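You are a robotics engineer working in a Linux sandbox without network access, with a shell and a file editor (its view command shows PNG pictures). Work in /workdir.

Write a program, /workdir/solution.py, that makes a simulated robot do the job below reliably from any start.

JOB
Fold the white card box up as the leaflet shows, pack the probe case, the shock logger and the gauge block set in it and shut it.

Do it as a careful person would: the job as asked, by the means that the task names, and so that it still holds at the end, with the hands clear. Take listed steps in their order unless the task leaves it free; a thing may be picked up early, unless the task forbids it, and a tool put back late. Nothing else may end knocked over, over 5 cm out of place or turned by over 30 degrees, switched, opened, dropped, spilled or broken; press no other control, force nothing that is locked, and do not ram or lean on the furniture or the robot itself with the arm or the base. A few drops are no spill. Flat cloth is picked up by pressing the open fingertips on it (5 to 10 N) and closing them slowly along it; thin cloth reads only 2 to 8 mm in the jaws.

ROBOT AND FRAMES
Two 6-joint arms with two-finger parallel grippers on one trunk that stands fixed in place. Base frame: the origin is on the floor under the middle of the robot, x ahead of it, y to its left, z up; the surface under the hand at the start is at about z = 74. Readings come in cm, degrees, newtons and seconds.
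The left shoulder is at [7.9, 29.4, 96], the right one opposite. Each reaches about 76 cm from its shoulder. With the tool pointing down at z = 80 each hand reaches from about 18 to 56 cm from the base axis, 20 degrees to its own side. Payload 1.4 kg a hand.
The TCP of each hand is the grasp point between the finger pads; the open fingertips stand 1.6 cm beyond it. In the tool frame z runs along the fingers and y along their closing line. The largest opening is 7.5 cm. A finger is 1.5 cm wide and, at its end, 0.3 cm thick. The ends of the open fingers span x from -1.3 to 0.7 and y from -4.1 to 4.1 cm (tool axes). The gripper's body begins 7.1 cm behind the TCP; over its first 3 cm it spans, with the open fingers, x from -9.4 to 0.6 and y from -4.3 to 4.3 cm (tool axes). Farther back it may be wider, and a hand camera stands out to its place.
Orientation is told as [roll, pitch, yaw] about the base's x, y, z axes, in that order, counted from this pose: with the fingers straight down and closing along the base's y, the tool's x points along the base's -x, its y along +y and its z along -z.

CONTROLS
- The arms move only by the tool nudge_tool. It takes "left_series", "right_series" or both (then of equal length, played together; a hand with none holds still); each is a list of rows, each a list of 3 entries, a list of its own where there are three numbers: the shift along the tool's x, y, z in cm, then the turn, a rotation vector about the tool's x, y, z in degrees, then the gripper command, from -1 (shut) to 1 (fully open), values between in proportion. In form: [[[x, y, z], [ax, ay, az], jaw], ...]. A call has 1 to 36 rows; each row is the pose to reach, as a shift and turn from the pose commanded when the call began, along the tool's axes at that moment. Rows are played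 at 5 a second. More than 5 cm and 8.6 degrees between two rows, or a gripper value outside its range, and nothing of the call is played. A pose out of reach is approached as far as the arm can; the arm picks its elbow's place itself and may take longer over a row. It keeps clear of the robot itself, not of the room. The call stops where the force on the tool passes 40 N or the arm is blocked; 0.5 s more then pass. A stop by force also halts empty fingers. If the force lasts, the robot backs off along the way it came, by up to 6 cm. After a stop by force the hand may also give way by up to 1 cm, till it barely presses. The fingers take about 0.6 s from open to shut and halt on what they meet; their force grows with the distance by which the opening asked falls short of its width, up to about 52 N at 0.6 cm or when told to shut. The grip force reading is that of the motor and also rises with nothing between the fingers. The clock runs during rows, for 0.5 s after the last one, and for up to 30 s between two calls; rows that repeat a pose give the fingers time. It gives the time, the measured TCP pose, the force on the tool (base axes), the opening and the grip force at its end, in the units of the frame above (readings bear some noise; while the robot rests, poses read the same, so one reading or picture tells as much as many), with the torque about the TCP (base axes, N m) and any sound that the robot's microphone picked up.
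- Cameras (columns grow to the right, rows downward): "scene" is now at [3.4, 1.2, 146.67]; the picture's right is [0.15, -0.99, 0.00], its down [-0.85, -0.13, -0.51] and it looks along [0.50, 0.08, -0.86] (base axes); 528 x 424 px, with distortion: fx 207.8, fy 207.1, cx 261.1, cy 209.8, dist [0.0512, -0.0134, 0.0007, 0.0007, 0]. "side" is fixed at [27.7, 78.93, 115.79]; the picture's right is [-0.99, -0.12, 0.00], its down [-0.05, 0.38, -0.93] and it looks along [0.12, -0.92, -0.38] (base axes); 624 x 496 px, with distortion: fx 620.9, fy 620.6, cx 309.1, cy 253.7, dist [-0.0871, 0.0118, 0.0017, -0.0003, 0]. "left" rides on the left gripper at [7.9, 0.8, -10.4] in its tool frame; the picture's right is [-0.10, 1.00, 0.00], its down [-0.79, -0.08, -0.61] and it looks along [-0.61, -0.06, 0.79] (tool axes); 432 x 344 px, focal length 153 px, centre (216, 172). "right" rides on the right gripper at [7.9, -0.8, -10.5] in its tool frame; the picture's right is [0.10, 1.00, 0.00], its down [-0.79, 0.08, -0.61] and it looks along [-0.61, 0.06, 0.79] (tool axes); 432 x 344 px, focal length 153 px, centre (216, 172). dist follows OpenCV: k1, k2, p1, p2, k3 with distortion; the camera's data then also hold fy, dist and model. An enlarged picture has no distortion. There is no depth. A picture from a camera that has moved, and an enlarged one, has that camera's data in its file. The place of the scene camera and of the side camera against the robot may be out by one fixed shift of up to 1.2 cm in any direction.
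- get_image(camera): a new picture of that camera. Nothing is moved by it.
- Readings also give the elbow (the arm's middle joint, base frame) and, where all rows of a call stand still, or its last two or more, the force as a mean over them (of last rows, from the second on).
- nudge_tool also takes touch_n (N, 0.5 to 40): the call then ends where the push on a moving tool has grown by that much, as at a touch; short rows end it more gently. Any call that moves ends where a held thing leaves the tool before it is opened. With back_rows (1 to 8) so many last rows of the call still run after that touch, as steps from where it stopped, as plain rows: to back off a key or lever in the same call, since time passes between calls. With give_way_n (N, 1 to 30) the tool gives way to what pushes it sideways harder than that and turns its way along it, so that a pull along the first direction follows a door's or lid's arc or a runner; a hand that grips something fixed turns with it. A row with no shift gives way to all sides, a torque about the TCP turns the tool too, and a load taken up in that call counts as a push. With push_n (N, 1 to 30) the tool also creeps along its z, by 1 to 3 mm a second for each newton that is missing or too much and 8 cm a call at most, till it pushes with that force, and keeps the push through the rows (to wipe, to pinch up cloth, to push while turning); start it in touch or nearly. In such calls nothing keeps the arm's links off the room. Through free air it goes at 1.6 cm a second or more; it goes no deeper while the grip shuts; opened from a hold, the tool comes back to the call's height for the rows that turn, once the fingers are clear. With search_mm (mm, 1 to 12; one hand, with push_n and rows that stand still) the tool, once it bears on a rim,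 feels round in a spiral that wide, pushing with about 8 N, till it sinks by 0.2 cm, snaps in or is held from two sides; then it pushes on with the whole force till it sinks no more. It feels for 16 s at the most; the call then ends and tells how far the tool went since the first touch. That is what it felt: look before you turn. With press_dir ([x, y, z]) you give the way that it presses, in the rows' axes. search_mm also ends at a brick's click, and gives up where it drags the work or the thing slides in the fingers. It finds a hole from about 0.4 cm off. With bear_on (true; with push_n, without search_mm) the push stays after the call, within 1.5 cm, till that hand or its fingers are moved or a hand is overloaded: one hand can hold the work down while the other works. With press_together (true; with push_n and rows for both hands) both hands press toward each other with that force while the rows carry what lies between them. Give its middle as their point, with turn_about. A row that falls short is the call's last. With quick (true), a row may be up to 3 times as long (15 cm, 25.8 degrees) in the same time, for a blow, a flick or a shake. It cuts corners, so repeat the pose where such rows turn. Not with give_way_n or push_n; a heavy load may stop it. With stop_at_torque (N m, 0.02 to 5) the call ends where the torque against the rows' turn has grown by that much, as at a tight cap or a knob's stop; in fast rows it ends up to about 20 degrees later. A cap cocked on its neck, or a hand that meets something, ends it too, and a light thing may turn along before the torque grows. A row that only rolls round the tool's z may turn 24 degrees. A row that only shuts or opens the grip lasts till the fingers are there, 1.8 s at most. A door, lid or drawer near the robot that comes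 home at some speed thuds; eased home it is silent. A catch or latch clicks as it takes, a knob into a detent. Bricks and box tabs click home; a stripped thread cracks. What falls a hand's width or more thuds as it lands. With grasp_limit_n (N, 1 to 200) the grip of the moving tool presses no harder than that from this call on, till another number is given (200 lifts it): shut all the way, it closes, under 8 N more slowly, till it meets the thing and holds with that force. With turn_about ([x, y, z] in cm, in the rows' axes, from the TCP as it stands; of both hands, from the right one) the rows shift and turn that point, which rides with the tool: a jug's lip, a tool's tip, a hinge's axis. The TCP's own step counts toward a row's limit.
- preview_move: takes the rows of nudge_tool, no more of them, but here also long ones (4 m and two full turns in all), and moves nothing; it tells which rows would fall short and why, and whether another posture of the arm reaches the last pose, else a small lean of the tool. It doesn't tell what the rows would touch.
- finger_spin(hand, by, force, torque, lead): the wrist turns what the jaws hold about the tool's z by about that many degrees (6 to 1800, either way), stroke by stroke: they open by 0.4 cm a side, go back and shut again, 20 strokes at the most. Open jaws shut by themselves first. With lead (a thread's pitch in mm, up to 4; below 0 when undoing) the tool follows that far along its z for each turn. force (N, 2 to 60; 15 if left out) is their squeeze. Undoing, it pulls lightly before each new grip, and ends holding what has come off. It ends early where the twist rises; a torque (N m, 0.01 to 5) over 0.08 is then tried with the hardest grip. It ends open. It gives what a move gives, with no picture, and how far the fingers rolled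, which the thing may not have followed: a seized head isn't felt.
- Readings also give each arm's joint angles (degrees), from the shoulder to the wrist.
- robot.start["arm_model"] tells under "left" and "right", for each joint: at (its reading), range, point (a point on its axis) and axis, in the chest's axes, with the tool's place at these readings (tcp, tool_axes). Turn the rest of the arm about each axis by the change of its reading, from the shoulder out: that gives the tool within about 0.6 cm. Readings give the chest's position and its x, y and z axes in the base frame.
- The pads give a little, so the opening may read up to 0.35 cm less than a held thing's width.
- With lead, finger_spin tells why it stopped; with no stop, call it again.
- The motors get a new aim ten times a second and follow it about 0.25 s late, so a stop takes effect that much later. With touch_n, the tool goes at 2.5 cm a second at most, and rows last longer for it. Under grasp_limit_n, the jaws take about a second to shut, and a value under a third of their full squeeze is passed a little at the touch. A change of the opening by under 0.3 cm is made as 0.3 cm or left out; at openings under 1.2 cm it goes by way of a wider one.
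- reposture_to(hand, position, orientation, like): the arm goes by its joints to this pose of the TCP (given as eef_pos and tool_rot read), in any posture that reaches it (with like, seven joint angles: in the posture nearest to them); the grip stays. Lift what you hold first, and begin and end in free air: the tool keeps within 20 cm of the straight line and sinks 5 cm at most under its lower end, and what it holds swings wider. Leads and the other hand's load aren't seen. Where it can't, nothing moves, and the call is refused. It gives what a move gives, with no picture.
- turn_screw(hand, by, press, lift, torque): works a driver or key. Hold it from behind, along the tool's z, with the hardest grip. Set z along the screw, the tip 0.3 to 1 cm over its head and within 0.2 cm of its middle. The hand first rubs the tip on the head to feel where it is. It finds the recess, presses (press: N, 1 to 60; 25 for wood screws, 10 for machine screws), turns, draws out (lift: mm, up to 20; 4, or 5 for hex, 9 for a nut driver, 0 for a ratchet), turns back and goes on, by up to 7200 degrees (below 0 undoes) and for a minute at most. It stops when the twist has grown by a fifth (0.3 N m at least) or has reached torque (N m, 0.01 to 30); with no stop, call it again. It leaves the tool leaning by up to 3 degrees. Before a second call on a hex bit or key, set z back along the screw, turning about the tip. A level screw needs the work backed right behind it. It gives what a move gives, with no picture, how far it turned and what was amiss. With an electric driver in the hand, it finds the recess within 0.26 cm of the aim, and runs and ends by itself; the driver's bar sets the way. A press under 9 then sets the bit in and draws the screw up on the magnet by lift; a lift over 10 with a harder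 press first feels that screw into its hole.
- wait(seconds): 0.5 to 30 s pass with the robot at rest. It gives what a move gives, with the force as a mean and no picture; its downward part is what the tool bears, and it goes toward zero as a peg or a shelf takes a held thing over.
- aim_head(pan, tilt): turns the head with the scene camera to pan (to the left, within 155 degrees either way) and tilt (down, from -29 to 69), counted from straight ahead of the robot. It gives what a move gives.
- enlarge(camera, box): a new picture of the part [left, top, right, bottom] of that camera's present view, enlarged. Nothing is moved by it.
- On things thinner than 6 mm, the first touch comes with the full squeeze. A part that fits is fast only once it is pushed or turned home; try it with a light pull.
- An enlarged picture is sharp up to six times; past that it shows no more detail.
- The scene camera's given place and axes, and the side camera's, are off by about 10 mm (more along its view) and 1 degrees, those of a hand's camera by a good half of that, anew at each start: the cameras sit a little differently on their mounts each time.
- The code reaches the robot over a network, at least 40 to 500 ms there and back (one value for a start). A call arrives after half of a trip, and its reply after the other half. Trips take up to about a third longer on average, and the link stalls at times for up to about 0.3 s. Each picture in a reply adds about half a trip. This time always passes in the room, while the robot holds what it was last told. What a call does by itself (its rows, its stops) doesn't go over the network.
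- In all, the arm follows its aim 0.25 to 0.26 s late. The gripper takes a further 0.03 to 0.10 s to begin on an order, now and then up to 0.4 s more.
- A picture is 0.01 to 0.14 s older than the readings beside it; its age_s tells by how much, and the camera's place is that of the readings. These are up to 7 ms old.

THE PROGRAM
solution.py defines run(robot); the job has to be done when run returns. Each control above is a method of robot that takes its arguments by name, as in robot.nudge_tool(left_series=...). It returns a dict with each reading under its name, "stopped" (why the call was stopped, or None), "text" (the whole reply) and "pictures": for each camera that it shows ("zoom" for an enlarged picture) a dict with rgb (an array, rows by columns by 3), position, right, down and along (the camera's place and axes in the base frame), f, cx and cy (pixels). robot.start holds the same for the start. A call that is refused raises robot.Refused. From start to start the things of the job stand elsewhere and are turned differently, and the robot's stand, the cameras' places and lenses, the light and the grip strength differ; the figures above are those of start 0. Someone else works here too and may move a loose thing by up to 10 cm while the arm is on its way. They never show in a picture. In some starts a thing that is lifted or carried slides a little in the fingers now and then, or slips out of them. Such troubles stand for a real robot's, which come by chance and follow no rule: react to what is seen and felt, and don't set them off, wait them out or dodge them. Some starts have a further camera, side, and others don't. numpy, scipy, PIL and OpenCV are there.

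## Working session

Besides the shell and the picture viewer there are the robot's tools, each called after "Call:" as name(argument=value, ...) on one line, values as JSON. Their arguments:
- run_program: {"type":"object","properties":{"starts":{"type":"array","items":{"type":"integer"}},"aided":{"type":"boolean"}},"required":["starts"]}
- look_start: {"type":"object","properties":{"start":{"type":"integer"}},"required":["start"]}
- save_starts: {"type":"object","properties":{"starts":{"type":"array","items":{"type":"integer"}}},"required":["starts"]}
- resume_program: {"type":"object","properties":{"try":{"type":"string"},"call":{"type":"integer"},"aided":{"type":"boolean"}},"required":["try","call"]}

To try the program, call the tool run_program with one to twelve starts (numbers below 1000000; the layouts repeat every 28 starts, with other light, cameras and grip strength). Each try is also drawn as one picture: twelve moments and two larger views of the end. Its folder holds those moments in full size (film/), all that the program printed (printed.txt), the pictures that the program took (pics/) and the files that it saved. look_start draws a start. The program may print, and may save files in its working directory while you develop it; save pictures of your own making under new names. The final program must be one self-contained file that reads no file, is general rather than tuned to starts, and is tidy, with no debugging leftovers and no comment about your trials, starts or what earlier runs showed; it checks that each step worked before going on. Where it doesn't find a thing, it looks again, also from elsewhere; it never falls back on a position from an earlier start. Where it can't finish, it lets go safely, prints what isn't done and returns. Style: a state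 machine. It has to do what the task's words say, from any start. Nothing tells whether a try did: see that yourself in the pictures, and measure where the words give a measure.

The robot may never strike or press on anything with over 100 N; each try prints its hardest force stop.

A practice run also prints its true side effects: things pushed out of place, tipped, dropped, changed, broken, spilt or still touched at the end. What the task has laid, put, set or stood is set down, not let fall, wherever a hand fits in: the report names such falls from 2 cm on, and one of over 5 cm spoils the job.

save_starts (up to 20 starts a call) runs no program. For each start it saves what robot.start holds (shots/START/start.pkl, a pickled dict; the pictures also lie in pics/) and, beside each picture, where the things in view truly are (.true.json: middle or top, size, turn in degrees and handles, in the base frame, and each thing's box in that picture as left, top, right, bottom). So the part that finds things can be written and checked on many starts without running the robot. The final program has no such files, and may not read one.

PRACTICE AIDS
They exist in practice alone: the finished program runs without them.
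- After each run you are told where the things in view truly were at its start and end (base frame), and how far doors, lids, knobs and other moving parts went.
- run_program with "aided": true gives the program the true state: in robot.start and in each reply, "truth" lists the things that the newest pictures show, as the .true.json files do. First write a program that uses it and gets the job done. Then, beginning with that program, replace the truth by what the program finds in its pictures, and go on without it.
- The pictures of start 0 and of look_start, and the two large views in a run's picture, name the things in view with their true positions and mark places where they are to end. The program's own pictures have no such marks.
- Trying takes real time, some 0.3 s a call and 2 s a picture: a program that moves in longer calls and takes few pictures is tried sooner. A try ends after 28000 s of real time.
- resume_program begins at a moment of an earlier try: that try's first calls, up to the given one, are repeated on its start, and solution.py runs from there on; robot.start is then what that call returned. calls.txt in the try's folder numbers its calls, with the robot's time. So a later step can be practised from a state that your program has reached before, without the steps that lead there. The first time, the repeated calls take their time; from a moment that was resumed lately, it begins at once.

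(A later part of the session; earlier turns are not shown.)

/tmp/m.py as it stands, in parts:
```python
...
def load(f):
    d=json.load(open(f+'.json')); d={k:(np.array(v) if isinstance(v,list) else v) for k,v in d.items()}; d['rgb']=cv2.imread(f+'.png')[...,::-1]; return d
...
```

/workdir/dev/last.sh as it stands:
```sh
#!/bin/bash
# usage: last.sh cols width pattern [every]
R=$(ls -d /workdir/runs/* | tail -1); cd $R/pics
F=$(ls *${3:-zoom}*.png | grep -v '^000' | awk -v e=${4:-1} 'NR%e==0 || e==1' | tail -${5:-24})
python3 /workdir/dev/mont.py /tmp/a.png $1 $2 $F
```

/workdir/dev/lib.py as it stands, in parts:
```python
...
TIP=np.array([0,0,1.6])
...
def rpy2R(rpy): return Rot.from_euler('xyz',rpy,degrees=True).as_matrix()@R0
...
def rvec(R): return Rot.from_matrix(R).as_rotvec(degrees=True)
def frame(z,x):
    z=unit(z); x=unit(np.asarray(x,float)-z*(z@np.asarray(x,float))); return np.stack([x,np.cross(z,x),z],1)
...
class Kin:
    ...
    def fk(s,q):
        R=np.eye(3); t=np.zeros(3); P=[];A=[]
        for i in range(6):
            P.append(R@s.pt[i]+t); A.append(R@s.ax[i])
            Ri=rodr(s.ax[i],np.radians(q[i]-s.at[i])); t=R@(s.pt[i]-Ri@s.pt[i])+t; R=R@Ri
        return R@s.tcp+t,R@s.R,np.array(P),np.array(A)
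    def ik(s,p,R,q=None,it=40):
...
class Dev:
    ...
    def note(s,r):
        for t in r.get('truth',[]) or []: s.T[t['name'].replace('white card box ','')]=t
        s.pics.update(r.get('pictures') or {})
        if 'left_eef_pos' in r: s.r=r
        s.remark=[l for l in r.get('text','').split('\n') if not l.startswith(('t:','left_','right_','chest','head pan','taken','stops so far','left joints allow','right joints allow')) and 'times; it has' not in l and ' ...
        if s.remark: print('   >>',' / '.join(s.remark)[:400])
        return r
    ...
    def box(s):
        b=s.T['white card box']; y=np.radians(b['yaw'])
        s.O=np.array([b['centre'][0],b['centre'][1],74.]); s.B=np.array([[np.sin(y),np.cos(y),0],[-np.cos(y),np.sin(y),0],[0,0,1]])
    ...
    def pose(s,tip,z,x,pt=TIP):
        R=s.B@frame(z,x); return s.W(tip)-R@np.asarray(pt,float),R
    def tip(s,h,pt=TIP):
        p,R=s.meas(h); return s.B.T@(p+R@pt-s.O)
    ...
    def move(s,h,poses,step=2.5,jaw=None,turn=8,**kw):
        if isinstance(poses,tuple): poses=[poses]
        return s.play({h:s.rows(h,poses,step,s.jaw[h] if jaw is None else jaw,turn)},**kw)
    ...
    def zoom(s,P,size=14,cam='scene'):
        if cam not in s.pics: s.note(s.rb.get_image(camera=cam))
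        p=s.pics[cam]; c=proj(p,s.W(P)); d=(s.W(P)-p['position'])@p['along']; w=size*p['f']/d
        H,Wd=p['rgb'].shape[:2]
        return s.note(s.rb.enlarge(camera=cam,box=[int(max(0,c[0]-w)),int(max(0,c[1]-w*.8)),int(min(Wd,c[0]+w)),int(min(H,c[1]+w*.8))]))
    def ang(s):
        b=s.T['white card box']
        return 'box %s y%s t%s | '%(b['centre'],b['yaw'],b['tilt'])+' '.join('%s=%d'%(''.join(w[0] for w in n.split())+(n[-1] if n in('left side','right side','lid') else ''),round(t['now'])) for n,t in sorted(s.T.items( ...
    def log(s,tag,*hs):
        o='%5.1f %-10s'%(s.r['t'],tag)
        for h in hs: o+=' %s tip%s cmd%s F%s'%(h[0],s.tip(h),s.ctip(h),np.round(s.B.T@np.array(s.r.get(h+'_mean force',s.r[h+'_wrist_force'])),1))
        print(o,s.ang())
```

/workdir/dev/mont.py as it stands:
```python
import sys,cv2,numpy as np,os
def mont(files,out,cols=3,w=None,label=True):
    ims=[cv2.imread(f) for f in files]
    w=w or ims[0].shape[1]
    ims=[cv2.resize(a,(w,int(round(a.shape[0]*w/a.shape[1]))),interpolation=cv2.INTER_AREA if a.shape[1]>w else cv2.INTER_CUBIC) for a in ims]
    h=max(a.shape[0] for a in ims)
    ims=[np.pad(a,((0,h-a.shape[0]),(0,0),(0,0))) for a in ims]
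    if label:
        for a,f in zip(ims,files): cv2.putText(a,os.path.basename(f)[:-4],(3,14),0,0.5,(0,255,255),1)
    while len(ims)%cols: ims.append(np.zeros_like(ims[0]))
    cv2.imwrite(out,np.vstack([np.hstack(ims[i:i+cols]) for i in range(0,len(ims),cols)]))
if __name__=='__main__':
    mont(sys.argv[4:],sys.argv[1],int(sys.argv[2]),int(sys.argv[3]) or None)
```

```bash
cd /workdir; python3 - <<'E'
import json,glob,numpy as np
for s in range(28):
    T={}
    for f in glob.glob(f'shots/{s}/pics/*.true.json'):
        for t in json.load(open(f))['things']: T[t['name']]=t
    b=T.get('white card box'); tr=T.get('goods tray'); 
    o=[n for n in T if not n.startswith('white card box') and n not in('goods tray','probe case','shock logger','gauge block set')]
    print(s,b and (b['centre'][:2],b['yaw'],b['size'][:2]),'tray',tr and (tr['centre'][:2],tr['yaw']),[(n[:8],T[n].get('centre',[0,0])[:2],T[n].get('yaw')) for n in o])
E
cat > /tmp/e.py <<'E'
def run(robot):
    d=Dev(robot); d.note(robot.get_image(camera='scene')); d.note(robot.get_image(camera='side')); d.box()
    def P(y,z,phi,pt):
        a=np.radians(phi); return d.pose([-2,y,z],[0,np.sin(a),-np.cos(a)],[-1,0,0],pt)
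    sg=np.sign(frame([0,0,-1],[-1,0,0])[1,1])
    def st(tag):
        w=d.r['right_gripper_width']/2
        d.zoom([-2,7,3],9,'side')
        print('%.0f'%d.r['t'],tag,'in',d.tip('right',[0,-sg*w,1.6])[1:],'out',d.tip('right',[0,sg*w,1.6])[1:],'w',2*w,'g',d.r['right_finger_force'],'F',np.round(d.B.T@d.r.get('right_mean force',d.r['right_wrist_force']),0),d.ang()[4:])
    dd=6.2
    def Q(w,phi,z=-2.0,jaw=None,dy=0,dd=dd): return P(9.15-dd+dy,z+0.3*np.sin(np.radians(phi)),phi,[0,-sg*w/2,1.6])+(w/3.75-1 if jaw is None else jaw,)
    d.move('right',[Q(7.5,0,1.2,dd=3.5),Q(7.5,15,1.2,dd=4.0)],grasp_limit_n=200)
    d.move('right',[Q(7.5,30,1.0,dd=4.8),Q(7.5,36,1.0)],step=0.7); st('in')
    d.move('right',[Q(7.5,36,0.3),Q(7.5,36)],step=0.7); st('press')
    w0=7.5
    for wend in (5.5,4.5,3.5,2.8,2.2):
        d.move('right',[Q(w,36) for w in np.linspace(w0,wend,6)[1:]]); w0=wend
        st('top')
    d.move('right',[Q(w,36) for w in np.linspace(wend,7.5,10)[1:]]+[Q(7.5,36,1.0),Q(7.5,20,1.2,dd=4)]); st('free')
    d.note(robot.wait(seconds=30)); st('wait')
E
cat dev/lib.py /tmp/e.py > solution.py
```

```text
0 ([39.1, -13.5], 180.0, [18.3, 16.3]) tray ([40.9, 23.1], -88.0) []
1 ([37.6, -16.6], -175.0, [18.3, 16.3]) tray None []
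2 ([42.7, -17.7], 163.0, [18.3, 16.3]) tray ([36.5, 15.1], 72.0) []
3 ([41.3, -16.2], -169.0, [18.3, 16.3]) tray ([37.7, 18.4], 70.0) []
4 ([32.8, -4.0], 159.0, [18.3, 16.3]) tray ([41.6, 24.8], 82.0) []
5 ([44.9, -15.8], 158.0, [18.3, 16.3]) tray ([44.0, 16.9], -83.0) []
6 ([34.4, -15.3], -176.0, [18.3, 16.3]) tray None []
7 ([46.7, -5.0], -165.0, [18.3, 16.3]) tray ([43.4, 26.8], -83.0) []
8 ([50.6, -22.5], 169.0, [18.3, 16.3]) tray None []
9 ([41.5, -11.7], 163.0, [18.3, 16.3]) tray ([36.8, 23.8], -76.0) []
10 ([41.6, -13.3], -167.0, [18.3, 16.3]) tray ([42.3, 24.2], -90.0) []
11 ([36.8, -19.6], -170.0, [18.3, 16.3]) tray None []
12 ([39.9, -6.8], 165.0, [18.3, 16.3]) tray None []
13 ([40.3, -15.3], -169.0, [18.3, 16.3]) tray ([37.5, 17.8], -95.0) []
14 ([38.5, -20.0], -165.0, [18.3, 16.3]) tray None []
15 ([42.9, -13.9], 169.0, [18.3, 16.3]) tray ([54.1, 21.4], 87.0) []
16 ([32.5, -22.8], -174.0, [18.3, 16.3]) tray ([31.3, 12.7], -94.0) []
17 ([43.5, -19.4], 169.0, [18.3, 16.3]) tray ([40.0, 10.8], -81.0) []
18 ([41.5, -14.2], -150.0, [18.3, 16.3]) tray None []
19 ([34.5, -22.2], -162.0, [18.3, 16.3]) tray ([36.3, 11.8], 97.0) []
20 ([40.9, -15.5], -170.0, [18.3, 16.3]) tray ([40.7, 18.8], -86.0) []
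21 ([37.4, -18.6], 149.0, [18.3, 16.3]) tray ([34.2, 13.3], -81.0) []
22 ([38.8, -15.6], 148.0, [18.3, 16.3]) tray ([39.3, 13.1], 99.0) []
23 ([46.5, -13.2], 150.0, [18.3, 16.3]) tray None []
24 ([35.8, -12.7], 156.0, [18.3, 16.3]) tray ([34.5, 20.5], -77.0) []
25 ([43.3, -5.2], 161.0, [18.3, 16.3]) tray ([39.4, 27.9], -115.0) []
26 ([48.6, -9.6], -167.0, [18.3, 16.3]) tray ([45.9, 22.5], -175.0) []
27 ([37.6, -15.8], 142.0, [18.3, 16.3]) tray None []
```

Call:
resume_program(try="017_start0", call=43, aided=true)

```text
start 0: the program ran to its end; ended at 155 s after 21 calls; force stops 0; side effects: cal box right side is still touched; picture: runs/019_start0/film.png
truly, at the start (base frame, cm): white card box middle [39.1, -13.5, 74.1], turned 180.0 degrees; probe case middle [40.9, 23.1, 75.4], turned -91.0 degrees; white card box inside top [39.1, -13.7, 74.3], turned 180.0 degrees; shock logger middle [33.2, 22.9, 75.4], turned -84.0 degrees; gauge block set middle [48.6, 23.4, 75.3], turned -86.0 degrees; white card box right front ear middle [27.6, -2.6, 74.1], turned to -0.0 degrees (shut 90.0, open 0.0); white card box right side middle [27.5, -13.4, 74.1], turned to 0.0 degrees (shut 90.0, open 0.0); white card box front wall middle [39.2, -2.9, 74.1], turned to -0.0 degrees (shut 90.0, open 0.0); white card box wall top middle [39.2, -0.1, 74.1], turned to -0.0 degrees (shut 90.0, open 0.0); goods tray middle [40.9, 23.1, 74.5], turned -88.0 degrees; white card box inner wall middle [39.2, 2.7, 74.1], turned to 0.0 degrees (shut 90.0, open 0.0); white card box right back ear middle [27.4, -24.0, 74.1], turned to 0.0 degrees (shut 90.0, open 0.0); white card box back wall middle [39.0, -24.1, 74.1], turned to -0.0 degrees (shut 90.0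, open 0.0); white card box left front ear middle [50.8, -2.8, 74.1], turned to -0.0 degrees (shut 90.0, open 0.0); white card box left side middle [50.7, -13.6, 74.1], turned to 0.0 degrees (shut 90.0, open 0.0); white card box right lid wing middle [28.3, -34.4, 74.1], turned to 0.0 degrees (shut 90.0, open 0.0)
truly, at the end (base frame, cm): white card box middle [40.5, -14.5, 74.1], turned 179.0 degrees; probe case middle [40.9, 23.1, 75.4], turned -91.0 degrees; white card box inside top [40.5, -14.7, 74.3], turned 179.0 degrees; shock logger middle [33.2, 22.9, 75.4], turned -84.0 degrees; gauge block set middle [48.6, 23.4, 75.3], turned -86.0 degrees; white card box right side middle [29.7, -14.4, 76.0], turned to 49.7 degrees (shut 90.0, open 0.0); white card box right back ear middle [29.6, -24.9, 76.0], turned to 0.1 degrees (shut 90.0, open 0.0); white card box back wall middle [40.3, -25.2, 74.1], turned to 0.0 degrees (shut 90.0, open 0.0); white card box right front ear middle [29.9, -3.6, 76.0], turned to -0.0 degrees (shut 90.0, open 0.0); white card box front wall middle [40.6, -3.9, 74.2], turned to 0.1 degrees (shut 90.0, open 0.0); white card box wall top middle [40.7, -1.1, 74.2], turned to -0.0 degrees (shut 90.0, open 0.0); white card box left side middle [52.1, -14.7, 74.2], turned to 0.4 degrees (shut 90.0, open 0.0); white card box right lid wing middle [29.6, -35.4, 74.2], turned to 0.1 degrees (shut 90.0, open 0.0); white card box inner wall middle [40.7, 1.6, 74.2], turned to -0.0 degrees (shut 90.0, open 0.0); white card box lid middle [40.2, -35.3, 74.1], turned to -0.0 degrees (shut 90.0, open 0.0); white card box left back ear middle [51.9, -25.3, 74.2], turned to 0.1 degrees (shut 90.0, open 0.0)
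truly, parts that move: white card box right front ear turns from 90 (shut) to 0 (open) degrees: -0 at the start, -0 to -0 on the way, -0 at the end; white card box right side turns from 90 (shut) to 0 (open) degrees: 0 at the start, 0 to 70.8 on the way, 49.7 at the end; white card box front wall turns from 90 (shut) to 0 (open) degrees: -0 at the start, -0 to 0.1 on the way, 0.1 at the end; white card box wall top turns from 90 (shut) to 0 (open) degrees: -0 at the start, -0 to -0 on the way, -0 at the end; white card box inner wall turns from 90 (shut) to 0 (open) degrees: 0 at the start, 0 to 0 on the way, -0 at the end; white card box right back ear turns from 90 (shut) to 0 (open) degrees: 0 at the start, 0 to 0.1 on the way, 0.1 at the end; white card box back wall turns from 90 (shut) to 0 (open) degrees: -0 at the start, -0 to 0.1 on the way, 0 at the end; white card box left front ear turns from 90 (shut) to 0 (open) degrees: -0 at the start, -0 to 0.3 on the way, 0.3 at the end
104 in in [2.69 1.58] out [8.81 5.83] w 7.45 g 0.0 F [-2.  6.  0.] [40.9, -14.6, 74.2] y179.0 t0 | rse=71
106 press in [2.64 0.68] out [8.7  4.96] w 7.42 g 0.0 F [0. 1. 9.] [40.9, -14.6, 74.1] y179.0 t0 | rse=71
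108 top in [3.09 0.76] out [7.51 4.02] w 5.5 g 0.1 F [-0.  2.  6.] [40.8, -14.6, 74.1] y179.0 t0 | rse=71
111 top in [3.25 0.76] out [6.85 3.46] w 4.5 g 0.1 F [0. 2. 8.] [40.8, -14.6, 74.1] y179.0 t0 | rse=71
113 top in [3.44 0.77] out [6.23 2.88] w 3.5 g 0.0 F [0. 2. 8.] [40.8, -14.6, 74.1] y179.0 t0 | rse=71
116 top in [3.53 0.78] out [5.71 2.43] w 2.73 g 0.0 F [1. 1. 7.] [40.8, -14.6, 74.1] y179.0 t0 | rse=71
119 top in [3.66 0.8 ] out [5.28 2.05] w 2.05 g 0.1 F [0. 0. 7.] [40.8, -14.6, 74.1] y179.0 t0 | rse=71
123 free in [4.61 1.51] out [11.71  3.95] w 7.5 g 0.1 F [ 1. -3. -0.] [40.5, -14.5, 74.1] y179.0 t0 | rse=50
154 wait in [4.71 1.52] out [11.8   3.98] w 7.5 g 0.1 F [ 0. -1.  0.] [40.5, -14.5, 74.1] y179.0 t0 | rse=50
```

```bash
cd /workdir; python3 - <<'E'
s=open('/tmp/e.py').read()
i=s.index("    dd=6.2")
s=s[:i]+'''    dd=5.8
    def Q(w,phi,z=-2.0,jaw=None,dy=0,dd=dd): return P(9.15-dd+dy,z+0.3*np.sin(np.radians(phi)),phi,[0,-sg*w/2,1.6])+(w/3.75-1 if jaw is None else jaw,)
    d.move('right',[Q(7.5,0,1.2,dd=3.5),Q(7.5,10,1.2,dd=4.0)],grasp_limit_n=200)
    for wends in ((5.5,4.5,3.5,2.8),(3,2.2,1.6)):
        d.box()
        d.move('right',[Q(7.5,15,1.0)],step=0.7)
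        d.move('right',[Q(7.5,15,0.3),Q(7.5,15)],step=0.7); st('press')
        d.move('right',[Q(7.2,22),Q(6.8,28),Q(6.3,33)],step=0.7); st('roll')
        w0=6.3
        for wend in wends:
            d.move('right',[Q(w,33) for w in np.linspace(w0,wend,6)[1:]]); w0=wend
            st('top')
        d.move('right',[Q(w,33) for w in np.linspace(wend,6.3,10)[1:]]+[Q(7.5,22),Q(7.5,15),Q(7.5,15,1.2),Q(7.5,10,1.2,dd=4)]); st('free')
    d.note(robot.wait(seconds=30)); st('wait')
'''
open('/tmp/e.py','w').write(s)
E
cat dev/lib.py /tmp/e.py > solution.py
```

```text
(no output)
```

Call:
resume_program(try="017_start0", call=43, aided=true)

```text
start 0: the program ran to its end; ended at 173 s after 33 calls; force stops 0; side effects: none; picture: runs/020_start0/film.png
truly, at the start (base frame, cm): white card box middle [39.1, -13.5, 74.1], turned 180.0 degrees; probe case middle [40.9, 23.1, 75.4], turned -91.0 degrees; white card box inside top [39.1, -13.7, 74.3], turned 180.0 degrees; shock logger middle [33.2, 22.9, 75.4], turned -84.0 degrees; gauge block set middle [48.6, 23.4, 75.3], turned -86.0 degrees; white card box right front ear middle [27.6, -2.6, 74.1], turned to -0.0 degrees (shut 90.0, open 0.0); white card box right side middle [27.5, -13.4, 74.1], turned to 0.0 degrees (shut 90.0, open 0.0); white card box front wall middle [39.2, -2.9, 74.1], turned to -0.0 degrees (shut 90.0, open 0.0); white card box wall top middle [39.2, -0.1, 74.1], turned to -0.0 degrees (shut 90.0, open 0.0); goods tray middle [40.9, 23.1, 74.5], turned -88.0 degrees; white card box inner wall middle [39.2, 2.7, 74.1], turned to 0.0 degrees (shut 90.0, open 0.0); white card box right back ear middle [27.4, -24.0, 74.1], turned to 0.0 degrees (shut 90.0,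 open 0.0); white card box back wall middle [39.0, -24.1, 74.1], turned to -0.0 degrees (shut 90.0, open 0.0); white card box left front ear middle [50.8, -2.8, 74.1], turned to -0.0 degrees (shut 90.0, open 0.0); white card box left side middle [50.7, -13.6, 74.1], turned to 0.0 degrees (shut 90.0, open 0.0); white card box right lid wing middle [28.3, -34.4, 74.1], turned to 0.0 degrees (shut 90.0, open 0.0)
truly, at the end (base frame, cm): white card box middle [43.6, -15.1, 74.1], turned 176.0 degrees; probe case middle [40.9, 23.1, 75.4], turned -91.0 degrees; white card box inside top [43.6, -15.3, 74.3], turned 176.0 degrees; shock logger middle [33.2, 22.9, 75.4], turned -84.0 degrees; gauge block set middle [48.6, 23.4, 75.3], turned -86.0 degrees; white card box right side middle [33.9, -14.5, 76.5], turned to 76.1 degrees (shut 90.0, open 0.0); white card box right back ear middle [33.2, -25.0, 76.5], turned to 0.1 degrees (shut 90.0, open 0.0); white card box right front ear middle [34.6, -3.8, 76.5], turned to -0.0 degrees (shut 90.0, open 0.0); white card box back wall middle [42.9, -25.7, 74.2], turned to 0.0 degrees (shut 90.0, open 0.0); white card box front wall middle [44.3, -4.5, 74.2], turned to 0.1 degrees (shut 90.0, open 0.0); white card box wall top middle [44.5, -1.7, 74.2], turned to -0.0 degrees (shut 90.0, open 0.0); white card box right lid wing middle [31.7, -35.4, 74.2], turned to 0.1 degrees (shut 90.0, open 0.0); white card box inner wall middle [44.6, 1.0, 74.2], turned to -0.0 degrees (shut 90.0, open 0.0); white card box left side middle [55.2, -15.9, 74.2], turned to 0.4 degrees (shut 90.0, open 0.0); white card box lid middle [42.2, -35.8, 74.2], turned to -0.0 degrees (shut 90.0, open 0.0); white card box left back ear middle [54.5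, -26.4, 74.2], turned to 0.4 degrees (shut 90.0, open 0.0)
truly, parts that move: white card box right front ear turns from 90 (shut) to 0 (open) degrees: -0 at the start, -0 to -0 on the way, -0 at the end; white card box right side turns from 90 (shut) to 0 (open) degrees: 0 at the start, 0 to 131 on the way, 76.1 at the end; white card box front wall turns from 90 (shut) to 0 (open) degrees: -0 at the start, -0 to 0.1 on the way, 0.1 at the end; white card box wall top turns from 90 (shut) to 0 (open) degrees: -0 at the start, -0 to -0 on the way, -0 at the end; white card box inner wall turns from 90 (shut) to 0 (open) degrees: 0 at the start, 0 to 0 on the way, -0 at the end; white card box right back ear turns from 90 (shut) to 0 (open) degrees: 0 at the start, 0 to 0.1 on the way, 0.1 at the end; white card box back wall turns from 90 (shut) to 0 (open) degrees: -0 at the start, -0 to 0.1 on the way, 0 at the end; white card box left front ear turns from 90 (shut) to 0 (open) degrees: -0 at the start, -0 to -0 on the way, -0 at the end
105 press in [3.16 0.39] out [10.35  2.23] w 7.42 g 0.0 F [ 0.  3. 11.] [41.5, -14.7, 74.1] y178.0 t0 | rse=71
107 roll in [3.85 0.71] out [9.06 4.24] w 6.3 g 0.1 F [0. 1. 6.] [41.8, -14.8, 74.1] y178.0 t0 | rse=85
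110 top in [4.4  0.71] out [8.79 3.82] w 5.38 g 0.1 F [0. 3. 7.] [41.9, -14.8, 74.1] y178.0 t0 | rse=91
113 top in [4.58 0.69] out [8.36 3.41] w 4.65 g 0.0 F [0. 3. 8.] [42.0, -14.8, 74.1] y178.0 t0 | rse=96
115 top in [4.81 0.7 ] out [7.76 2.89] w 3.67 g 0.0 F [1. 3. 7.] [42.3, -14.9, 74.1] y177.0 t0 | rse=104
118 top in [4.97 0.72] out [7.18 2.36] w 2.75 g 0.1 F [-0.  4.  7.] [42.5, -14.9, 74.1] y177.0 t0 | rse=111
122 free in [4.79 1.32] out [12.19  2.54] w 7.5 g 0.1 F [-1. -1.  0.] [42.7, -15.0, 74.2] y177.0 t0 | rse=71
127 press in [3.28 0.4 ] out [10.51  2.27] w 7.47 g 0.0 F [-0.  3. 10.] [43.5, -15.1, 74.1] y176.0 t0 | rse=71
129 roll in [3.92 0.67] out [9.1  4.18] w 6.25 g 0.0 F [-1.  5.  8.] [43.5, -15.1, 74.1] y176.0 t0 | rse=91
131 top in [5.12 0.73] out [7.51 2.54] w 3.0 g 0.0 F [0. 6. 6.] [43.5, -15.1, 74.1] y176.0 t0 | rse=119
134 top in [5.34 0.74] out [7.04 2.05] w 2.15 g 1.6 F [-0.  4.  5.] [43.6, -15.1, 74.1] y176.0 t0 | rse=128
137 top in [5.71 0.97] out [6.92 1.93] w 1.55 g 2.6 F [-0.  3.  5.] [43.6, -15.1, 74.1] y176.0 t0 | rse=131
141 free in [4.79 1.43] out [12.19  2.64] w 7.5 g 0.0 F [ 1. -3. -1.] [43.6, -15.1, 74.1] y176.0 t0 | rse=76
172 wait in [4.9  1.38] out [12.3   2.62] w 7.5 g 0.1 F [ 0. -1. -0.] [43.6, -15.1, 74.1] y176.0 t0 | rse=76
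```

```bash
cd /workdir; dev/last.sh 3 500 zoom 1 7; ls runs/020_start0/pics | tail -30 | tr '\n' ' '
```

```text
058_side.json 058_side.png 063_zoom.json 063_zoom.png 065_zoom.json 065_zoom.png 067_zoom.json 067_zoom.png 070_zoom.json 070_zoom.png 072_zoom.json 072_zoom.png 075_zoom.json 075_zoom.png 077_zoom.json 077_zoom.png 081_zoom.json 081_zoom.png 083_zoom.json 083_zoom.png 085_zoom.json 085_zoom.png 088_zoom.json 088_zoom.png 090_zoom.json 090_zoom.png 093_zoom.json 093_zoom.png 096_zoom.json 096_zoom.png 
```

View /tmp/a.png

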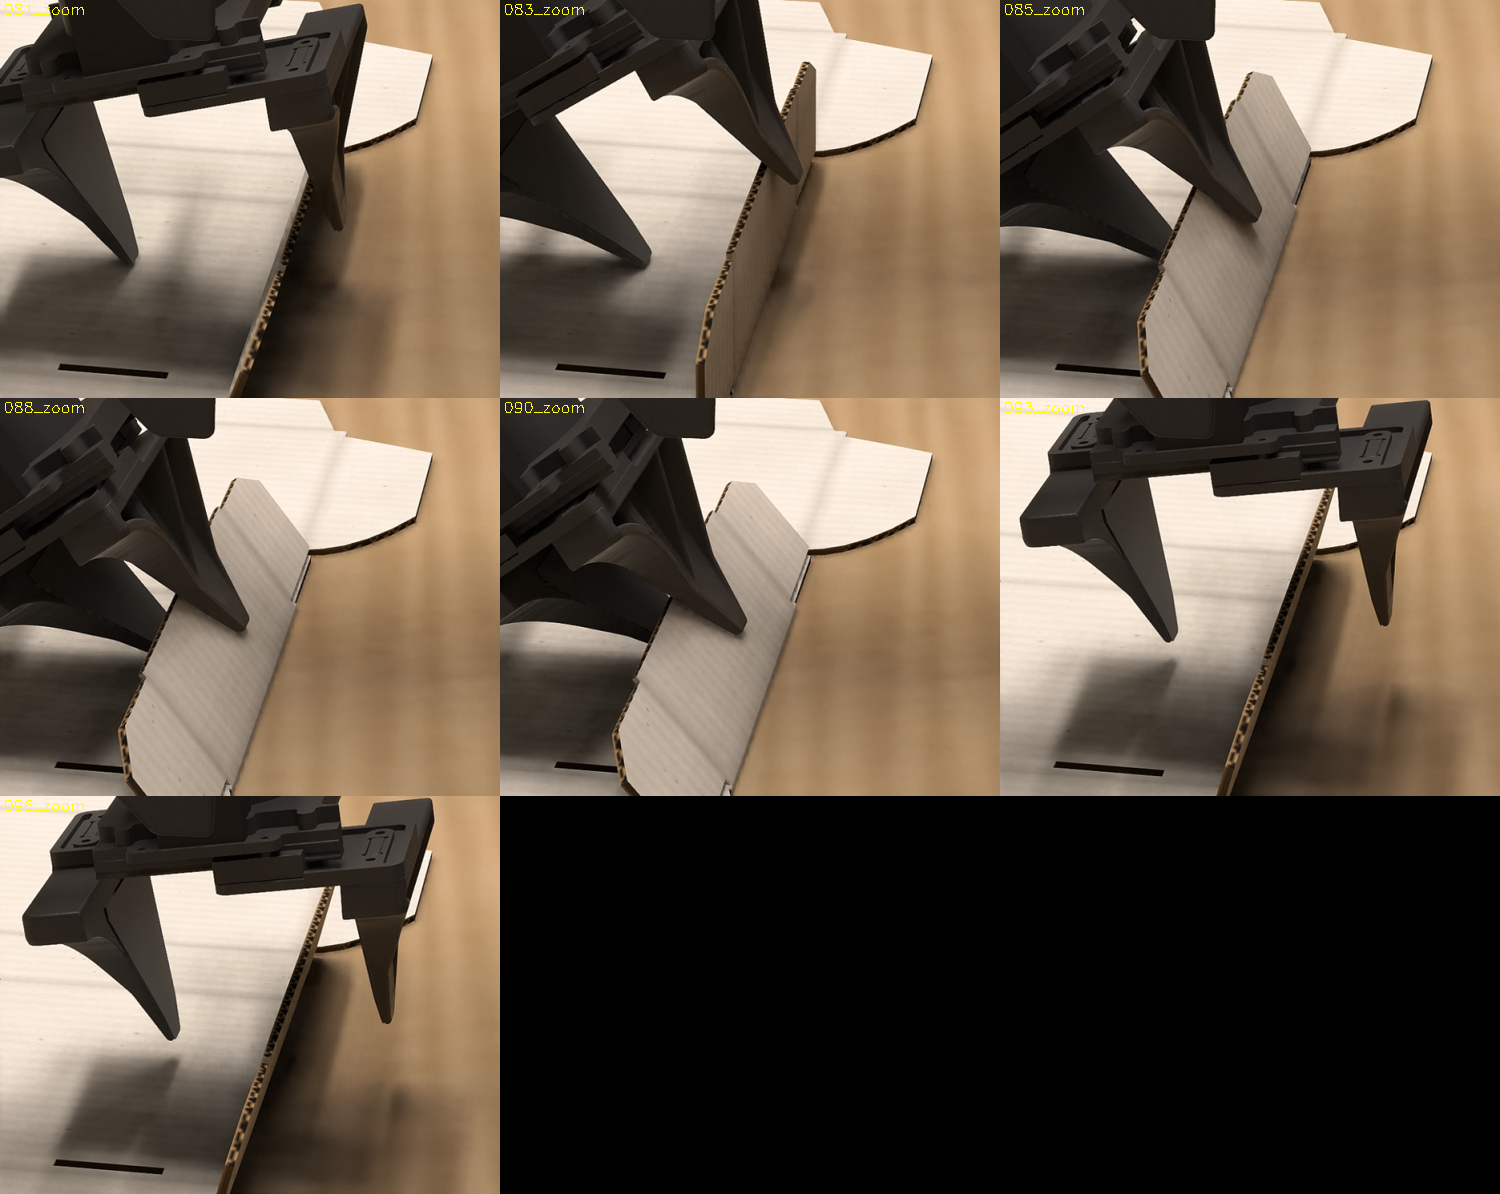

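```bash
cd /workdir; python3 - <<'E'
s=open('/tmp/e.py').read()
i=s.index("    dd=5.8")
s=s[:i]+'''    dd=6.3
    def Q(w,phi,z=-3.0,jaw=None,dy=0,dd=dd): return P(9.15-dd+dy,z+0.3*np.sin(np.radians(phi)),phi,[0,-sg*w/2,1.6])+(w/3.75-1 if jaw is None else jaw,)
    d.move('right',[Q(7.5,0,1.2,dd=3.5),Q(7.5,10,1.2,dd=4.0)],grasp_limit_n=200)
    d.move('right',[Q(7.5,15,1.0)],step=0.7)
    d.move('right',[Q(7.5,15,0.3),Q(7.5,15)],step=0.7); st('press')
    d.move('right',[Q(7.2,22),Q(6.8,28),Q(6.3,33),Q(5,38),Q(4,42)],step=0.7); st('roll')
    w0=4
    for wend,z in ((3.2,-3),(2.6,-3.5),(2.0,-4),(1.5,-4.5),(1.0,-5)):
        d.move('right',[Q(w,42,z,dy=-(4-wend)*0.4) for w in np.linspace(w0,wend,6)[1:]]); w0=wend
        st('top')
    d.move('right',[Q(w,33) for w in np.linspace(wend,6.3,10)[1:]]+[Q(7.5,22),Q(7.5,15),Q(7.5,15,1.2),Q(7.5,10,1.2,dd=4)]); st('free')
'''
open('/tmp/e.py','w').write(s)
E
cat dev/lib.py /tmp/e.py > solution.py
```

```text
(no output)
```

Call:
resume_program(try="017_start0", call=43, aided=true)

```text
start 0: the program ran to its end; ended at 121 s after 20 calls; force stops 1, the hardest at 40 N; side effects: cal box right side is still touched; picture: runs/021_start0/film.png
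truly, at the start (base frame, cm): white card box middle [39.1, -13.5, 74.1], turned 180.0 degrees; probe case middle [40.9, 23.1, 75.4], turned -91.0 degrees; white card box inside top [39.1, -13.7, 74.3], turned 180.0 degrees; shock logger middle [33.2, 22.9, 75.4], turned -84.0 degrees; gauge block set middle [48.6, 23.4, 75.3], turned -86.0 degrees; white card box right front ear middle [27.6, -2.6, 74.1], turned to -0.0 degrees (shut 90.0, open 0.0); white card box right side middle [27.5, -13.4, 74.1], turned to 0.0 degrees (shut 90.0, open 0.0); white card box front wall middle [39.2, -2.9, 74.1], turned to -0.0 degrees (shut 90.0, open 0.0); white card box wall top middle [39.2, -0.1, 74.1], turned to -0.0 degrees (shut 90.0, open 0.0); goods tray middle [40.9, 23.1, 74.5], turned -88.0 degrees; white card box inner wall middle [39.2, 2.7, 74.1], turned to 0.0 degrees (shut 90.0, open 0.0); white card box right back ear middle [27.4, -24.0, 74.1], turned to 0.0 degrees (shut 90.0, open 0.0); white card box back wall middle [39.0, -24.1, 74.1], turned to -0.0 degrees (shut 90.0, open 0.0); white card box left front ear middle [50.8, -2.8, 74.1], turned to -0.0 degrees (shut 90.0, open 0.0); white card box left side middle [50.7, -13.6, 74.1], turned to 0.0 degrees (shut 90.0, open 0.0); white card box right lid wing middle [28.3, -34.4, 74.1], turned to 0.0 degrees (shut 90.0, open 0.0)
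truly, at the end (base frame, cm): white card box middle [43.4, -15.3, 74.1], turned 177.0 degrees; probe case middle [40.9, 23.1, 75.4], turned -91.0 degrees; white card box inside top [43.4, -15.5, 74.3], turned 177.0 degrees; shock logger middle [33.2, 22.9, 75.4], turned -84.0 degrees; gauge block set middle [48.6, 23.4, 75.3], turned -86.0 degrees; white card box right side middle [35.3, -14.9, 76.4], turned to 116.0 degrees (shut 90.0, open 0.0); white card box right back ear middle [34.7, -25.4, 76.4], turned to -0.9 degrees (shut 90.0, open 0.0); white card box back wall middle [42.8, -26.0, 74.1], turned to 0.0 degrees (shut 90.0, open 0.0); white card box right front ear middle [35.9, -4.2, 76.4], turned to -0.9 degrees (shut 90.0, open 0.0); white card box front wall middle [44.0, -4.7, 74.2], turned to 0.2 degrees (shut 90.0, open 0.0); white card box wall top middle [44.1, -1.9, 74.2], turned to -0.0 degrees (shut 90.0, open 0.0); white card box left side middle [55.0, -16.0, 74.2], turned to 0.4 degrees (shut 90.0, open 0.0); white card box inner wall middle [44.3, 0.8, 74.2], turned to -0.0 degrees (shut 90.0, open 0.0); white card box right lid wing middle [31.6, -35.8, 74.2], turned to 0.1 degrees (shut 90.0, open 0.0); white card box lid middle [42.2, -36.0, 74.1], turned to -0.0 degrees (shut 90.0, open 0.0); white card box left back ear middle [54.3, -26.5, 74.2], turned to 0.1 degrees (shut 90.0, open 0.0)
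truly, parts that move: white card box right front ear turns from 90 (shut) to 0 (open) degrees: -0 at the start, -0.9 to -0 on the way, -0.9 at the end; white card box right side turns from 90 (shut) to 0 (open) degrees: 0 at the start, 0 to 125.7 on the way, 116 at the end; white card box front wall turns from 90 (shut) to 0 (open) degrees: -0 at the start, -0 to 0.3 on the way, 0.2 at the end; white card box wall top turns from 90 (shut) to 0 (open) degrees: -0 at the start, -0 to -0 on the way, -0 at the end; white card box inner wall turns from 90 (shut) to 0 (open) degrees: 0 at the start, 0 to 0 on the way, -0 at the end; white card box right back ear turns from 90 (shut) to 0 (open) degrees: 0 at the start, -0.9 to 0.1 on the way, -0.9 at the end; white card box back wall turns from 90 (shut) to 0 (open) degrees: -0 at the start, -0 to 0.1 on the way, 0 at the end; white card box left front ear turns from 90 (shut) to 0 (open) degrees: -0 at the start, -0 to -0 on the way, -0 at the end
106 press in [2.8  0.34] out [9.95 2.22] w 7.4 g 0.0 F [-0.  5. 16.] [41.8, -14.7, 74.1] y178.0 t0 | rse=72
108 roll in [3.2  0.84] out [6.18 3.5 ] w 4.0 g 0.1 F [-2.  3.  8.] [42.7, -15.1, 74.1] y177.0 t0 | rse=117
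112 top in [3.36 0.78] out [5.73 2.88] w 3.17 g 0.1 F [-2.  7. 14.] [42.7, -15.1, 74.1] y177.0 t0 | rse=125
   >> right hand out of reach, approached as far as the arm can: row 1 (row 1: joint 4 at its end (1 is at the shoulder); short by 0.7 cm and 0.0 degrees)
114 top in [3.43 0.77] out [5.73 2.82] w 3.08 g 0.0 F [-4. 12. 15.] [42.7, -15.1, 74.1] y177.0 t0 | rse=126
   >> right hand out of reach, approached as far as the arm can: row 2 (row 2: joint 4 at its end (1 is at the shoulder); short by 0.9 cm and 1.0 degrees) / stopped in row 3 (right hand): the force on the tool passed its limit at 40 N (the readings are from after the stop); the commanded pose is now the measured one
115 top in [4.82 1.72] out [6.66 3.4 ] w 2.5 g 1.1 F [ 2. -2.  2.] [43.4, -15.3, 74.1] y177.0 t0 | rbe=-1 rfe=-1 rse=109
   >> right hand out of reach, approached as far as the arm can: row 1 (row 1: joint 4 at its end (1 is at the shoulder); short by 2.3 cm and 2.0 degrees)
117 top in [5.01 1.85] out [6.41 3.13] w 1.9 g 1.2 F [-2.  3.  3.] [43.4, -15.3, 74.1] y177.0 t0 | rbe=-1 rfe=-1 rse=113
   >> right hand out of reach, approached as far as the arm can: row 1 (row 1: joint 4 at its end (1 is at the shoulder); short by 1.9 cm and 1.0 degrees)
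119 top in [5.17 2.  ] out [6.23 2.96] w 1.43 g 1.1 F [-1.  2.  2.] [43.4, -15.3, 74.1] y177.0 t0 | rbe=-1 rfe=-1 rse=116
   >> right hand out of reach, approached as far as the arm can: row 1 (row 1: joint 4 at its end (1 is at the shoulder); short by 1.7 cm and 3.0 degrees)
120 free in [5.16 2.  ] out [6.22 2.96] w 1.43 g 1.5 F [-1.  2.  1.] [43.4, -15.3, 74.1] y177.0 t0 | rbe=-1 rfe=-1 rse=116
```

```bash
cd /workdir; cat > /tmp/t.py <<'E'
exec(open('dev/lib.py').read())
import pickle
st=pickle.load(open('shots/0/start.pkl','rb'))
m=st['arm_model']
for h in m: print(h,{k:np.round(v,2).tolist() for k,v in m[h].items()})
raw=pickle.load(open('runs/021_start0/raw.pkl','rb'))
K=Kin(m['right'])
for r,c in raw:
    q=np.array(r['right_joint angles']); p,R,_,_=K.fk(q[K.J]); qq,e=K.ik(*c['right'],q[K.J])
    print(q,p-r['right_eef_pos'],rvec(R@rpy2R(r['right_tool_rot']).T),'cmd-meas',qq-q[K.J],round(e,2))
E
python3 /tmp/t.py
```

```text
Traceback (most recent call last):
  File "/tmp/t.py", line 5, in <module>
    for h in m: print(h,{k:np.round(v,2).tolist() for k,v in m[h].items()})
                           ~~~~~~~~^^^^^
numpy._core._exceptions._UFuncOutputCastingError: Cannot cast ufunc 'multiply' output from dtype('float64') to dtype('bool') with casting rule 'same_kind'
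```

```bash
cd /workdir; sed -i 's/^for h in m: print.*/print(m["right"]); print([k for k in m])/' /tmp/t.py; python3 /tmp/t.py
```

```text
{'at': [44.24, 17.47, 0.0, 90.68, 72.02, 90.05, 44.2], 'range': [[-148.0, 173.0], [-88.0, 118.0], [0.0, 0.0], [2.0, 175.0], [-88.0, 88.0], [2.0, 178.0], [-118.0, 118.0]], 'point': [[6.0, -30.0, -4.09], [7.43, -28.6, 0.0], [7.43, -28.6, 0.0], [13.11, -23.07, 25.18], [31.13, -5.53, 23.25], [33.94, -2.79, 15.84], [31.11, -5.55, 12.32]], 'axis': [[0.0, 0.0, 1.0], [-0.6977, 0.7164, 0.0], [0.0, 0.0, 0.0], [-0.6977, 0.7164, 0.0], [-0.6977, 0.7164, 0.0], [-0.7164, -0.6977, 0.003], [-0.0016, -0.0026, -1.0]], 'slides': [False, False, False, False, False, False, False], 'tcp': [26.69, -5.59, -0.77], 'tool_axes': [[-1.0, -0.0007, 0.0016], [-0.0007, 1.0, -0.0026], [-0.0016, -0.0026, -1.0]]}
['left', 'right']
[ 32.   32.5   0.  113.   42.1  85.1 -57.3] [-0.02 -0.01 -0.  ] [-0.11  0.04 -0.03] cmd-meas [-0.2   0.49  0.04  0.3  -0.49 -0.29] 0.0
[ 28.7  39.3   0.  101.6  51.6  82.8 -60.9] [-0.02 -0.01 -0.01] [ 0.  -0.  -0.1] cmd-meas [-0.16  0.73 -0.37  0.27 -0.13 -0.41] 0.0
[ 29.   41.4   0.  100.9  50.7  83.  -60.4] [-0.01  0.05 -0.  ] [0.06 0.03 0.06] cmd-meas [-0.46  4.31  1.31 -5.5  -0.32 -0.91] 0.0
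[ 22.6  70.3   0.   55.4  93.3  74.  -70.1] [-0.   -0.   -0.01] [-0.03 -0.04 -0.02] cmd-meas [ 0.01  6.14 -3.84 -5.3   0.46 -1.9 ] 1.94
[ 22.7  71.3   0.   54.3  93.4  74.3 -68.9] [-0.04  0.01 -0.01] [-0.03  0.04 -0.04] cmd-meas [-0.39  7.56 -7.34 -5.4   0.35 -3.34] 3.18
[ 22.6  71.4   0.   54.2  93.4  74.3 -68.9] [ 0.02  0.03 -0.02] [-0.04 -0.06  0.07] cmd-meas [ -0.52  10.3  -11.66  -5.4    0.5   -3.52] 4.08
[ 22.6  68.6   0.   59.2  92.3  74.1 -67.1] [-0.02 -0.03 -0.03] [ 0.01  0.13 -0.06] cmd-meas [ -0.73  16.41 -22.23  -4.3    0.84  -5.5 ] 5.35
[ 22.6  68.6   0.   59.1  92.2  74.1 -67.7] [ 0.05 -0.   -0.01] [-0.   -0.02 -0.02] cmd-meas [ -0.91  20.15 -28.9   -4.2    0.95  -5.03] 7.03
[ 22.6  68.6   0.   59.1  92.2  74.1 -67.7] [ 0.04 -0.    0.  ] [-0.   -0.02 -0.02] cmd-meas [ -1.09  26.13 -41.51  -4.2    1.06  -5.14] 10.55
[ 22.6  68.6   0.   59.1  92.2  74.1 -67.7] [ 0.03 -0.01  0.  ] [-0.   -0.02 -0.02] cmd-meas [  9.2  -35.61  53.94 -49.8   10.51  10.1 ] 0.0
```

```bash
cd /workdir; python3 - <<'E'
s=open('/tmp/e.py').read()
i=s.index("    dd=6.3")
s=s[:i]+'''    def A(th,r=3.9,phi=10):
        a=np.radians(th); return P(9.15+r*np.cos(a)+0.3*np.sin(a),0.6+r*np.sin(a)-0.4*np.cos(a),phi,TIP)
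    d.move('right',[P(10,8,0,TIP)],grasp_limit_n=200)
    d.move('right',[P(13,8,0,TIP),P(13,3.5,0,TIP)],jaw=-1)
    H=lambda z: d.pose([6,-4,z],[-0.35,-0.25,-1],[1,0.3,0])
    d.move('left',[H(10)],jaw=-1); d.move('left',[H(2),H(-2)],step=1); d.log('hold','left')
    for ths in ((60,75,90,105,120),(130,140),(150,),(160,),(170,),(180,)):
        d.box(); d.move('right',[A(t) for t in ths],step=0.5); st('top %d'%ths[-1])
    d.move('right',[A(t) for t in (160,140,120,100,80,60)],step=1); st('free')
    d.note(robot.wait(seconds=30)); st('wait')
'''
open('/tmp/e.py','w').write(s)
E
cat dev/lib.py /tmp/e.py > solution.py
```

```text
(no output)
```

Call:
resume_program(try="017_start0", call=43, aided=true)

```text
start 0: the program ran to its end; ended at 151 s after 22 calls; force stops 0; side effects: none; picture: runs/022_start0/film.png
truly, at the start (base frame, cm): white card box middle [39.1, -13.5, 74.1], turned 180.0 degrees; probe case middle [40.9, 23.1, 75.4], turned -91.0 degrees; white card box inside top [39.1, -13.7, 74.3], turned 180.0 degrees; shock logger middle [33.2, 22.9, 75.4], turned -84.0 degrees; gauge block set middle [48.6, 23.4, 75.3], turned -86.0 degrees; white card box right front ear middle [27.6, -2.6, 74.1], turned to -0.0 degrees (shut 90.0, open 0.0); white card box right side middle [27.5, -13.4, 74.1], turned to 0.0 degrees (shut 90.0, open 0.0); white card box front wall middle [39.2, -2.9, 74.1], turned to -0.0 degrees (shut 90.0, open 0.0); white card box wall top middle [39.2, -0.1, 74.1], turned to -0.0 degrees (shut 90.0, open 0.0); goods tray middle [40.9, 23.1, 74.5], turned -88.0 degrees; white card box inner wall middle [39.2, 2.7, 74.1], turned to 0.0 degrees (shut 90.0, open 0.0); white card box right back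 ear middle [27.4, -24.0, 74.1], turned to 0.0 degrees (shut 90.0, open 0.0); white card box back wall middle [39.0, -24.1, 74.1], turned to -0.0 degrees (shut 90.0, open 0.0); white card box left front ear middle [50.8, -2.8, 74.1], turned to -0.0 degrees (shut 90.0, open 0.0); white card box left side middle [50.7, -13.6, 74.1], turned to 0.0 degrees (shut 90.0, open 0.0); white card box right lid wing middle [28.3, -34.4, 74.1], turned to 0.0 degrees (shut 90.0, open 0.0)
truly, at the end (base frame, cm): white card box middle [40.5, -14.6, 74.1], turned 179.0 degrees; probe case middle [40.9, 23.1, 75.4], turned -91.0 degrees; white card box inside top [40.5, -14.7, 74.3], turned 179.0 degrees; shock logger middle [33.2, 22.9, 75.4], turned -84.0 degrees; gauge block set middle [48.6, 23.4, 75.3], turned -86.0 degrees; white card box right side middle [30.5, -14.4, 76.5], turned to 70.7 degrees (shut 90.0, open 0.0); white card box front wall middle [40.6, -3.9, 74.2], turned to 0.1 degrees (shut 90.0, open 0.0); white card box wall top middle [40.7, -1.1, 74.2], turned to -0.0 degrees (shut 90.0, open 0.0); white card box right back ear middle [30.4, -25.0, 76.5], turned to 0.1 degrees (shut 90.0, open 0.0); white card box left front ear middle [52.2, -4.0, 74.2], turned to 0.3 degrees (shut 90.0, open 0.0); white card box inner wall middle [40.7, 1.6, 74.2], turned to -0.0 degrees (shut 90.0, open 0.0); white card box left side middle [52.1, -14.7, 74.2], turned to 0.4 degrees (shut 90.0, open 0.0); white card box right front ear middle [30.7, -3.7, 76.5], turned to -0.0 degrees (shut 90.0, open 0.0); white card box back wall middle [40.3, -25.2, 74.2], turned to 0.0 degrees (shut 90.0, open 0.0); white card box left back ear middle [51.9, -25.3, 74.2], turned to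 0.1 degrees (shut 90.0, open 0.0); white card box right lid wing middle [29.6, -35.5, 74.2], turned to 0.1 degrees (shut 90.0, open 0.0)
truly, parts that move: white card box right front ear turns from 90 (shut) to 0 (open) degrees: -0 at the start, -0 to -0 on the way, -0 at the end; white card box right side turns from 90 (shut) to 0 (open) degrees: 0 at the start, 0 to 70.7 on the way, 70.7 at the end; white card box front wall turns from 90 (shut) to 0 (open) degrees: -0 at the start, -0 to 0.1 on the way, 0.1 at the end; white card box wall top turns from 90 (shut) to 0 (open) degrees: -0 at the start, -0 to -0 on the way, -0 at the end; white card box inner wall turns from 90 (shut) to 0 (open) degrees: 0 at the start, 0 to 0 on the way, -0 at the end; white card box right back ear turns from 90 (shut) to 0 (open) degrees: 0 at the start, 0 to 0.1 on the way, 0.1 at the end; white card box back wall turns from 90 (shut) to 0 (open) degrees: -0 at the start, -0 to -0 on the way, 0 at the end; white card box left front ear turns from 90 (shut) to 0 (open) degrees: -0 at the start, -0 to 0.3 on the way, 0.3 at the end
   >> left hand out of reach, approached as far as the arm can: row 7 (row 7: the arm would meet the other arm; short by 0.4 cm and 0.0 degrees)
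109.0 hold       l tip[ 5.96 -4.12  3.82] cmd[ 5.96 -4.12  3.82] F[0.9 0.7 0.7] box [40.5, -14.6, 74.1] y179.0 t0 | rse=71
   >> right hand out of reach, approached as far as the arm can: row 1 (row 1: the arm would meet the other arm; short by 0.5 cm and 2.0 degrees)
110 top 120 in [12.61  3.72] out [12.61  3.72] w 0.0 g 36.9 F [-0. -1.  0.] [40.5, -14.6, 74.1] y179.0 t0 | rse=71
   >> right hand out of reach, approached as far as the arm can: row 1 (row 1: the arm would meet the other arm; short by 0.5 cm and 1.0 degrees)
112 top 140 in [12.61  3.72] out [12.61  3.72] w 0.0 g 37.3 F [-1.  0.  1.] [40.5, -14.6, 74.1] y179.0 t0 | rse=71
   >> right hand out of reach, approached as far as the arm can: row 1 (row 1: the arm would meet the other arm; short by 0.5 cm and 1.0 degrees)
113 top 150 in [12.62  3.72] out [12.62  3.72] w 0.0 g 37.6 F [-0. -1. -0.] [40.5, -14.6, 74.1] y179.0 t0 | rse=71
   >> right hand out of reach, approached as far as the arm can: row 1 (row 1: the arm would meet the other arm; short by 0.5 cm and 1.0 degrees)
115 top 160 in [12.62  3.72] out [12.62  3.72] w 0.0 g 37.4 F [ 0. -0.  0.] [40.5, -14.6, 74.1] y179.0 t0 | rse=71
   >> right hand out of reach, approached as far as the arm can: row 1 (row 1: the arm would meet the other arm; short by 0.5 cm and 1.0 degrees)
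116 top 170 in [12.62  3.72] out [12.62  3.72] w 0.0 g 37.2 F [-1. -0. -0.] [40.5, -14.6, 74.1] y179.0 t0 | rse=71
   >> right hand out of reach, approached as far as the arm can: row 1 (row 1: the arm would meet the other arm; short by 0.5 cm and 1.0 degrees)
118 top 180 in [12.62  3.71] out [12.62  3.71] w 0.0 g 37.7 F [1. 1. 2.] [40.5, -14.6, 74.1] y179.0 t0 | rse=71
   >> right hand out of reach, approached as far as the arm can: row 1 (row 1: the arm would meet the other arm; short by 0.9 cm and 1.0 degrees)
119 free in [12.62  3.71] out [12.62  3.71] w 0.0 g 37.2 F [-1.  0.  0.] [40.5, -14.6, 74.1] y179.0 t0 | rse=71
150 wait in [12.66  3.64] out [12.66  3.64] w 0.0 g 37.9 F [-0.  0.  0.] [40.5, -14.6, 74.1] y179.0 t0 | rse=71
```

```bash
cd /workdir; python3 - <<'E'
s=open('/tmp/e.py').read()
s=s.replace("H=lambda z: d.pose([6,-4,z],[-0.35,-0.25,-1],[1,0.3,0])","H=lambda z: d.pose([11,-4,z],[-0.4,-0.1,-1],[0.5,1,0])")
s=s.replace("d.pose([-2,y,z]","d.pose([-5,y,z]").replace("d.zoom([-2,7,3]","d.zoom([-5,7,3]")
s+='''    p0,Ra=d.cmd['right']; p,R=d.pose([11,-2,3],[0,0,-1],[-1,0,0])
    rows=[[(Ra.T@(p-p0)*k/4).tolist(),(rvec(Ra.T@R)*k/4).tolist(),-1] for k in range(1,5)]
    r=robot.preview_move(right_series=rows); print({k:v for k,v in r.items() if k!='pictures'})
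'''
open('/tmp/e.py','w').write(s)
E
cat dev/lib.py /tmp/e.py > solution.py
```

```text
(no output)
```

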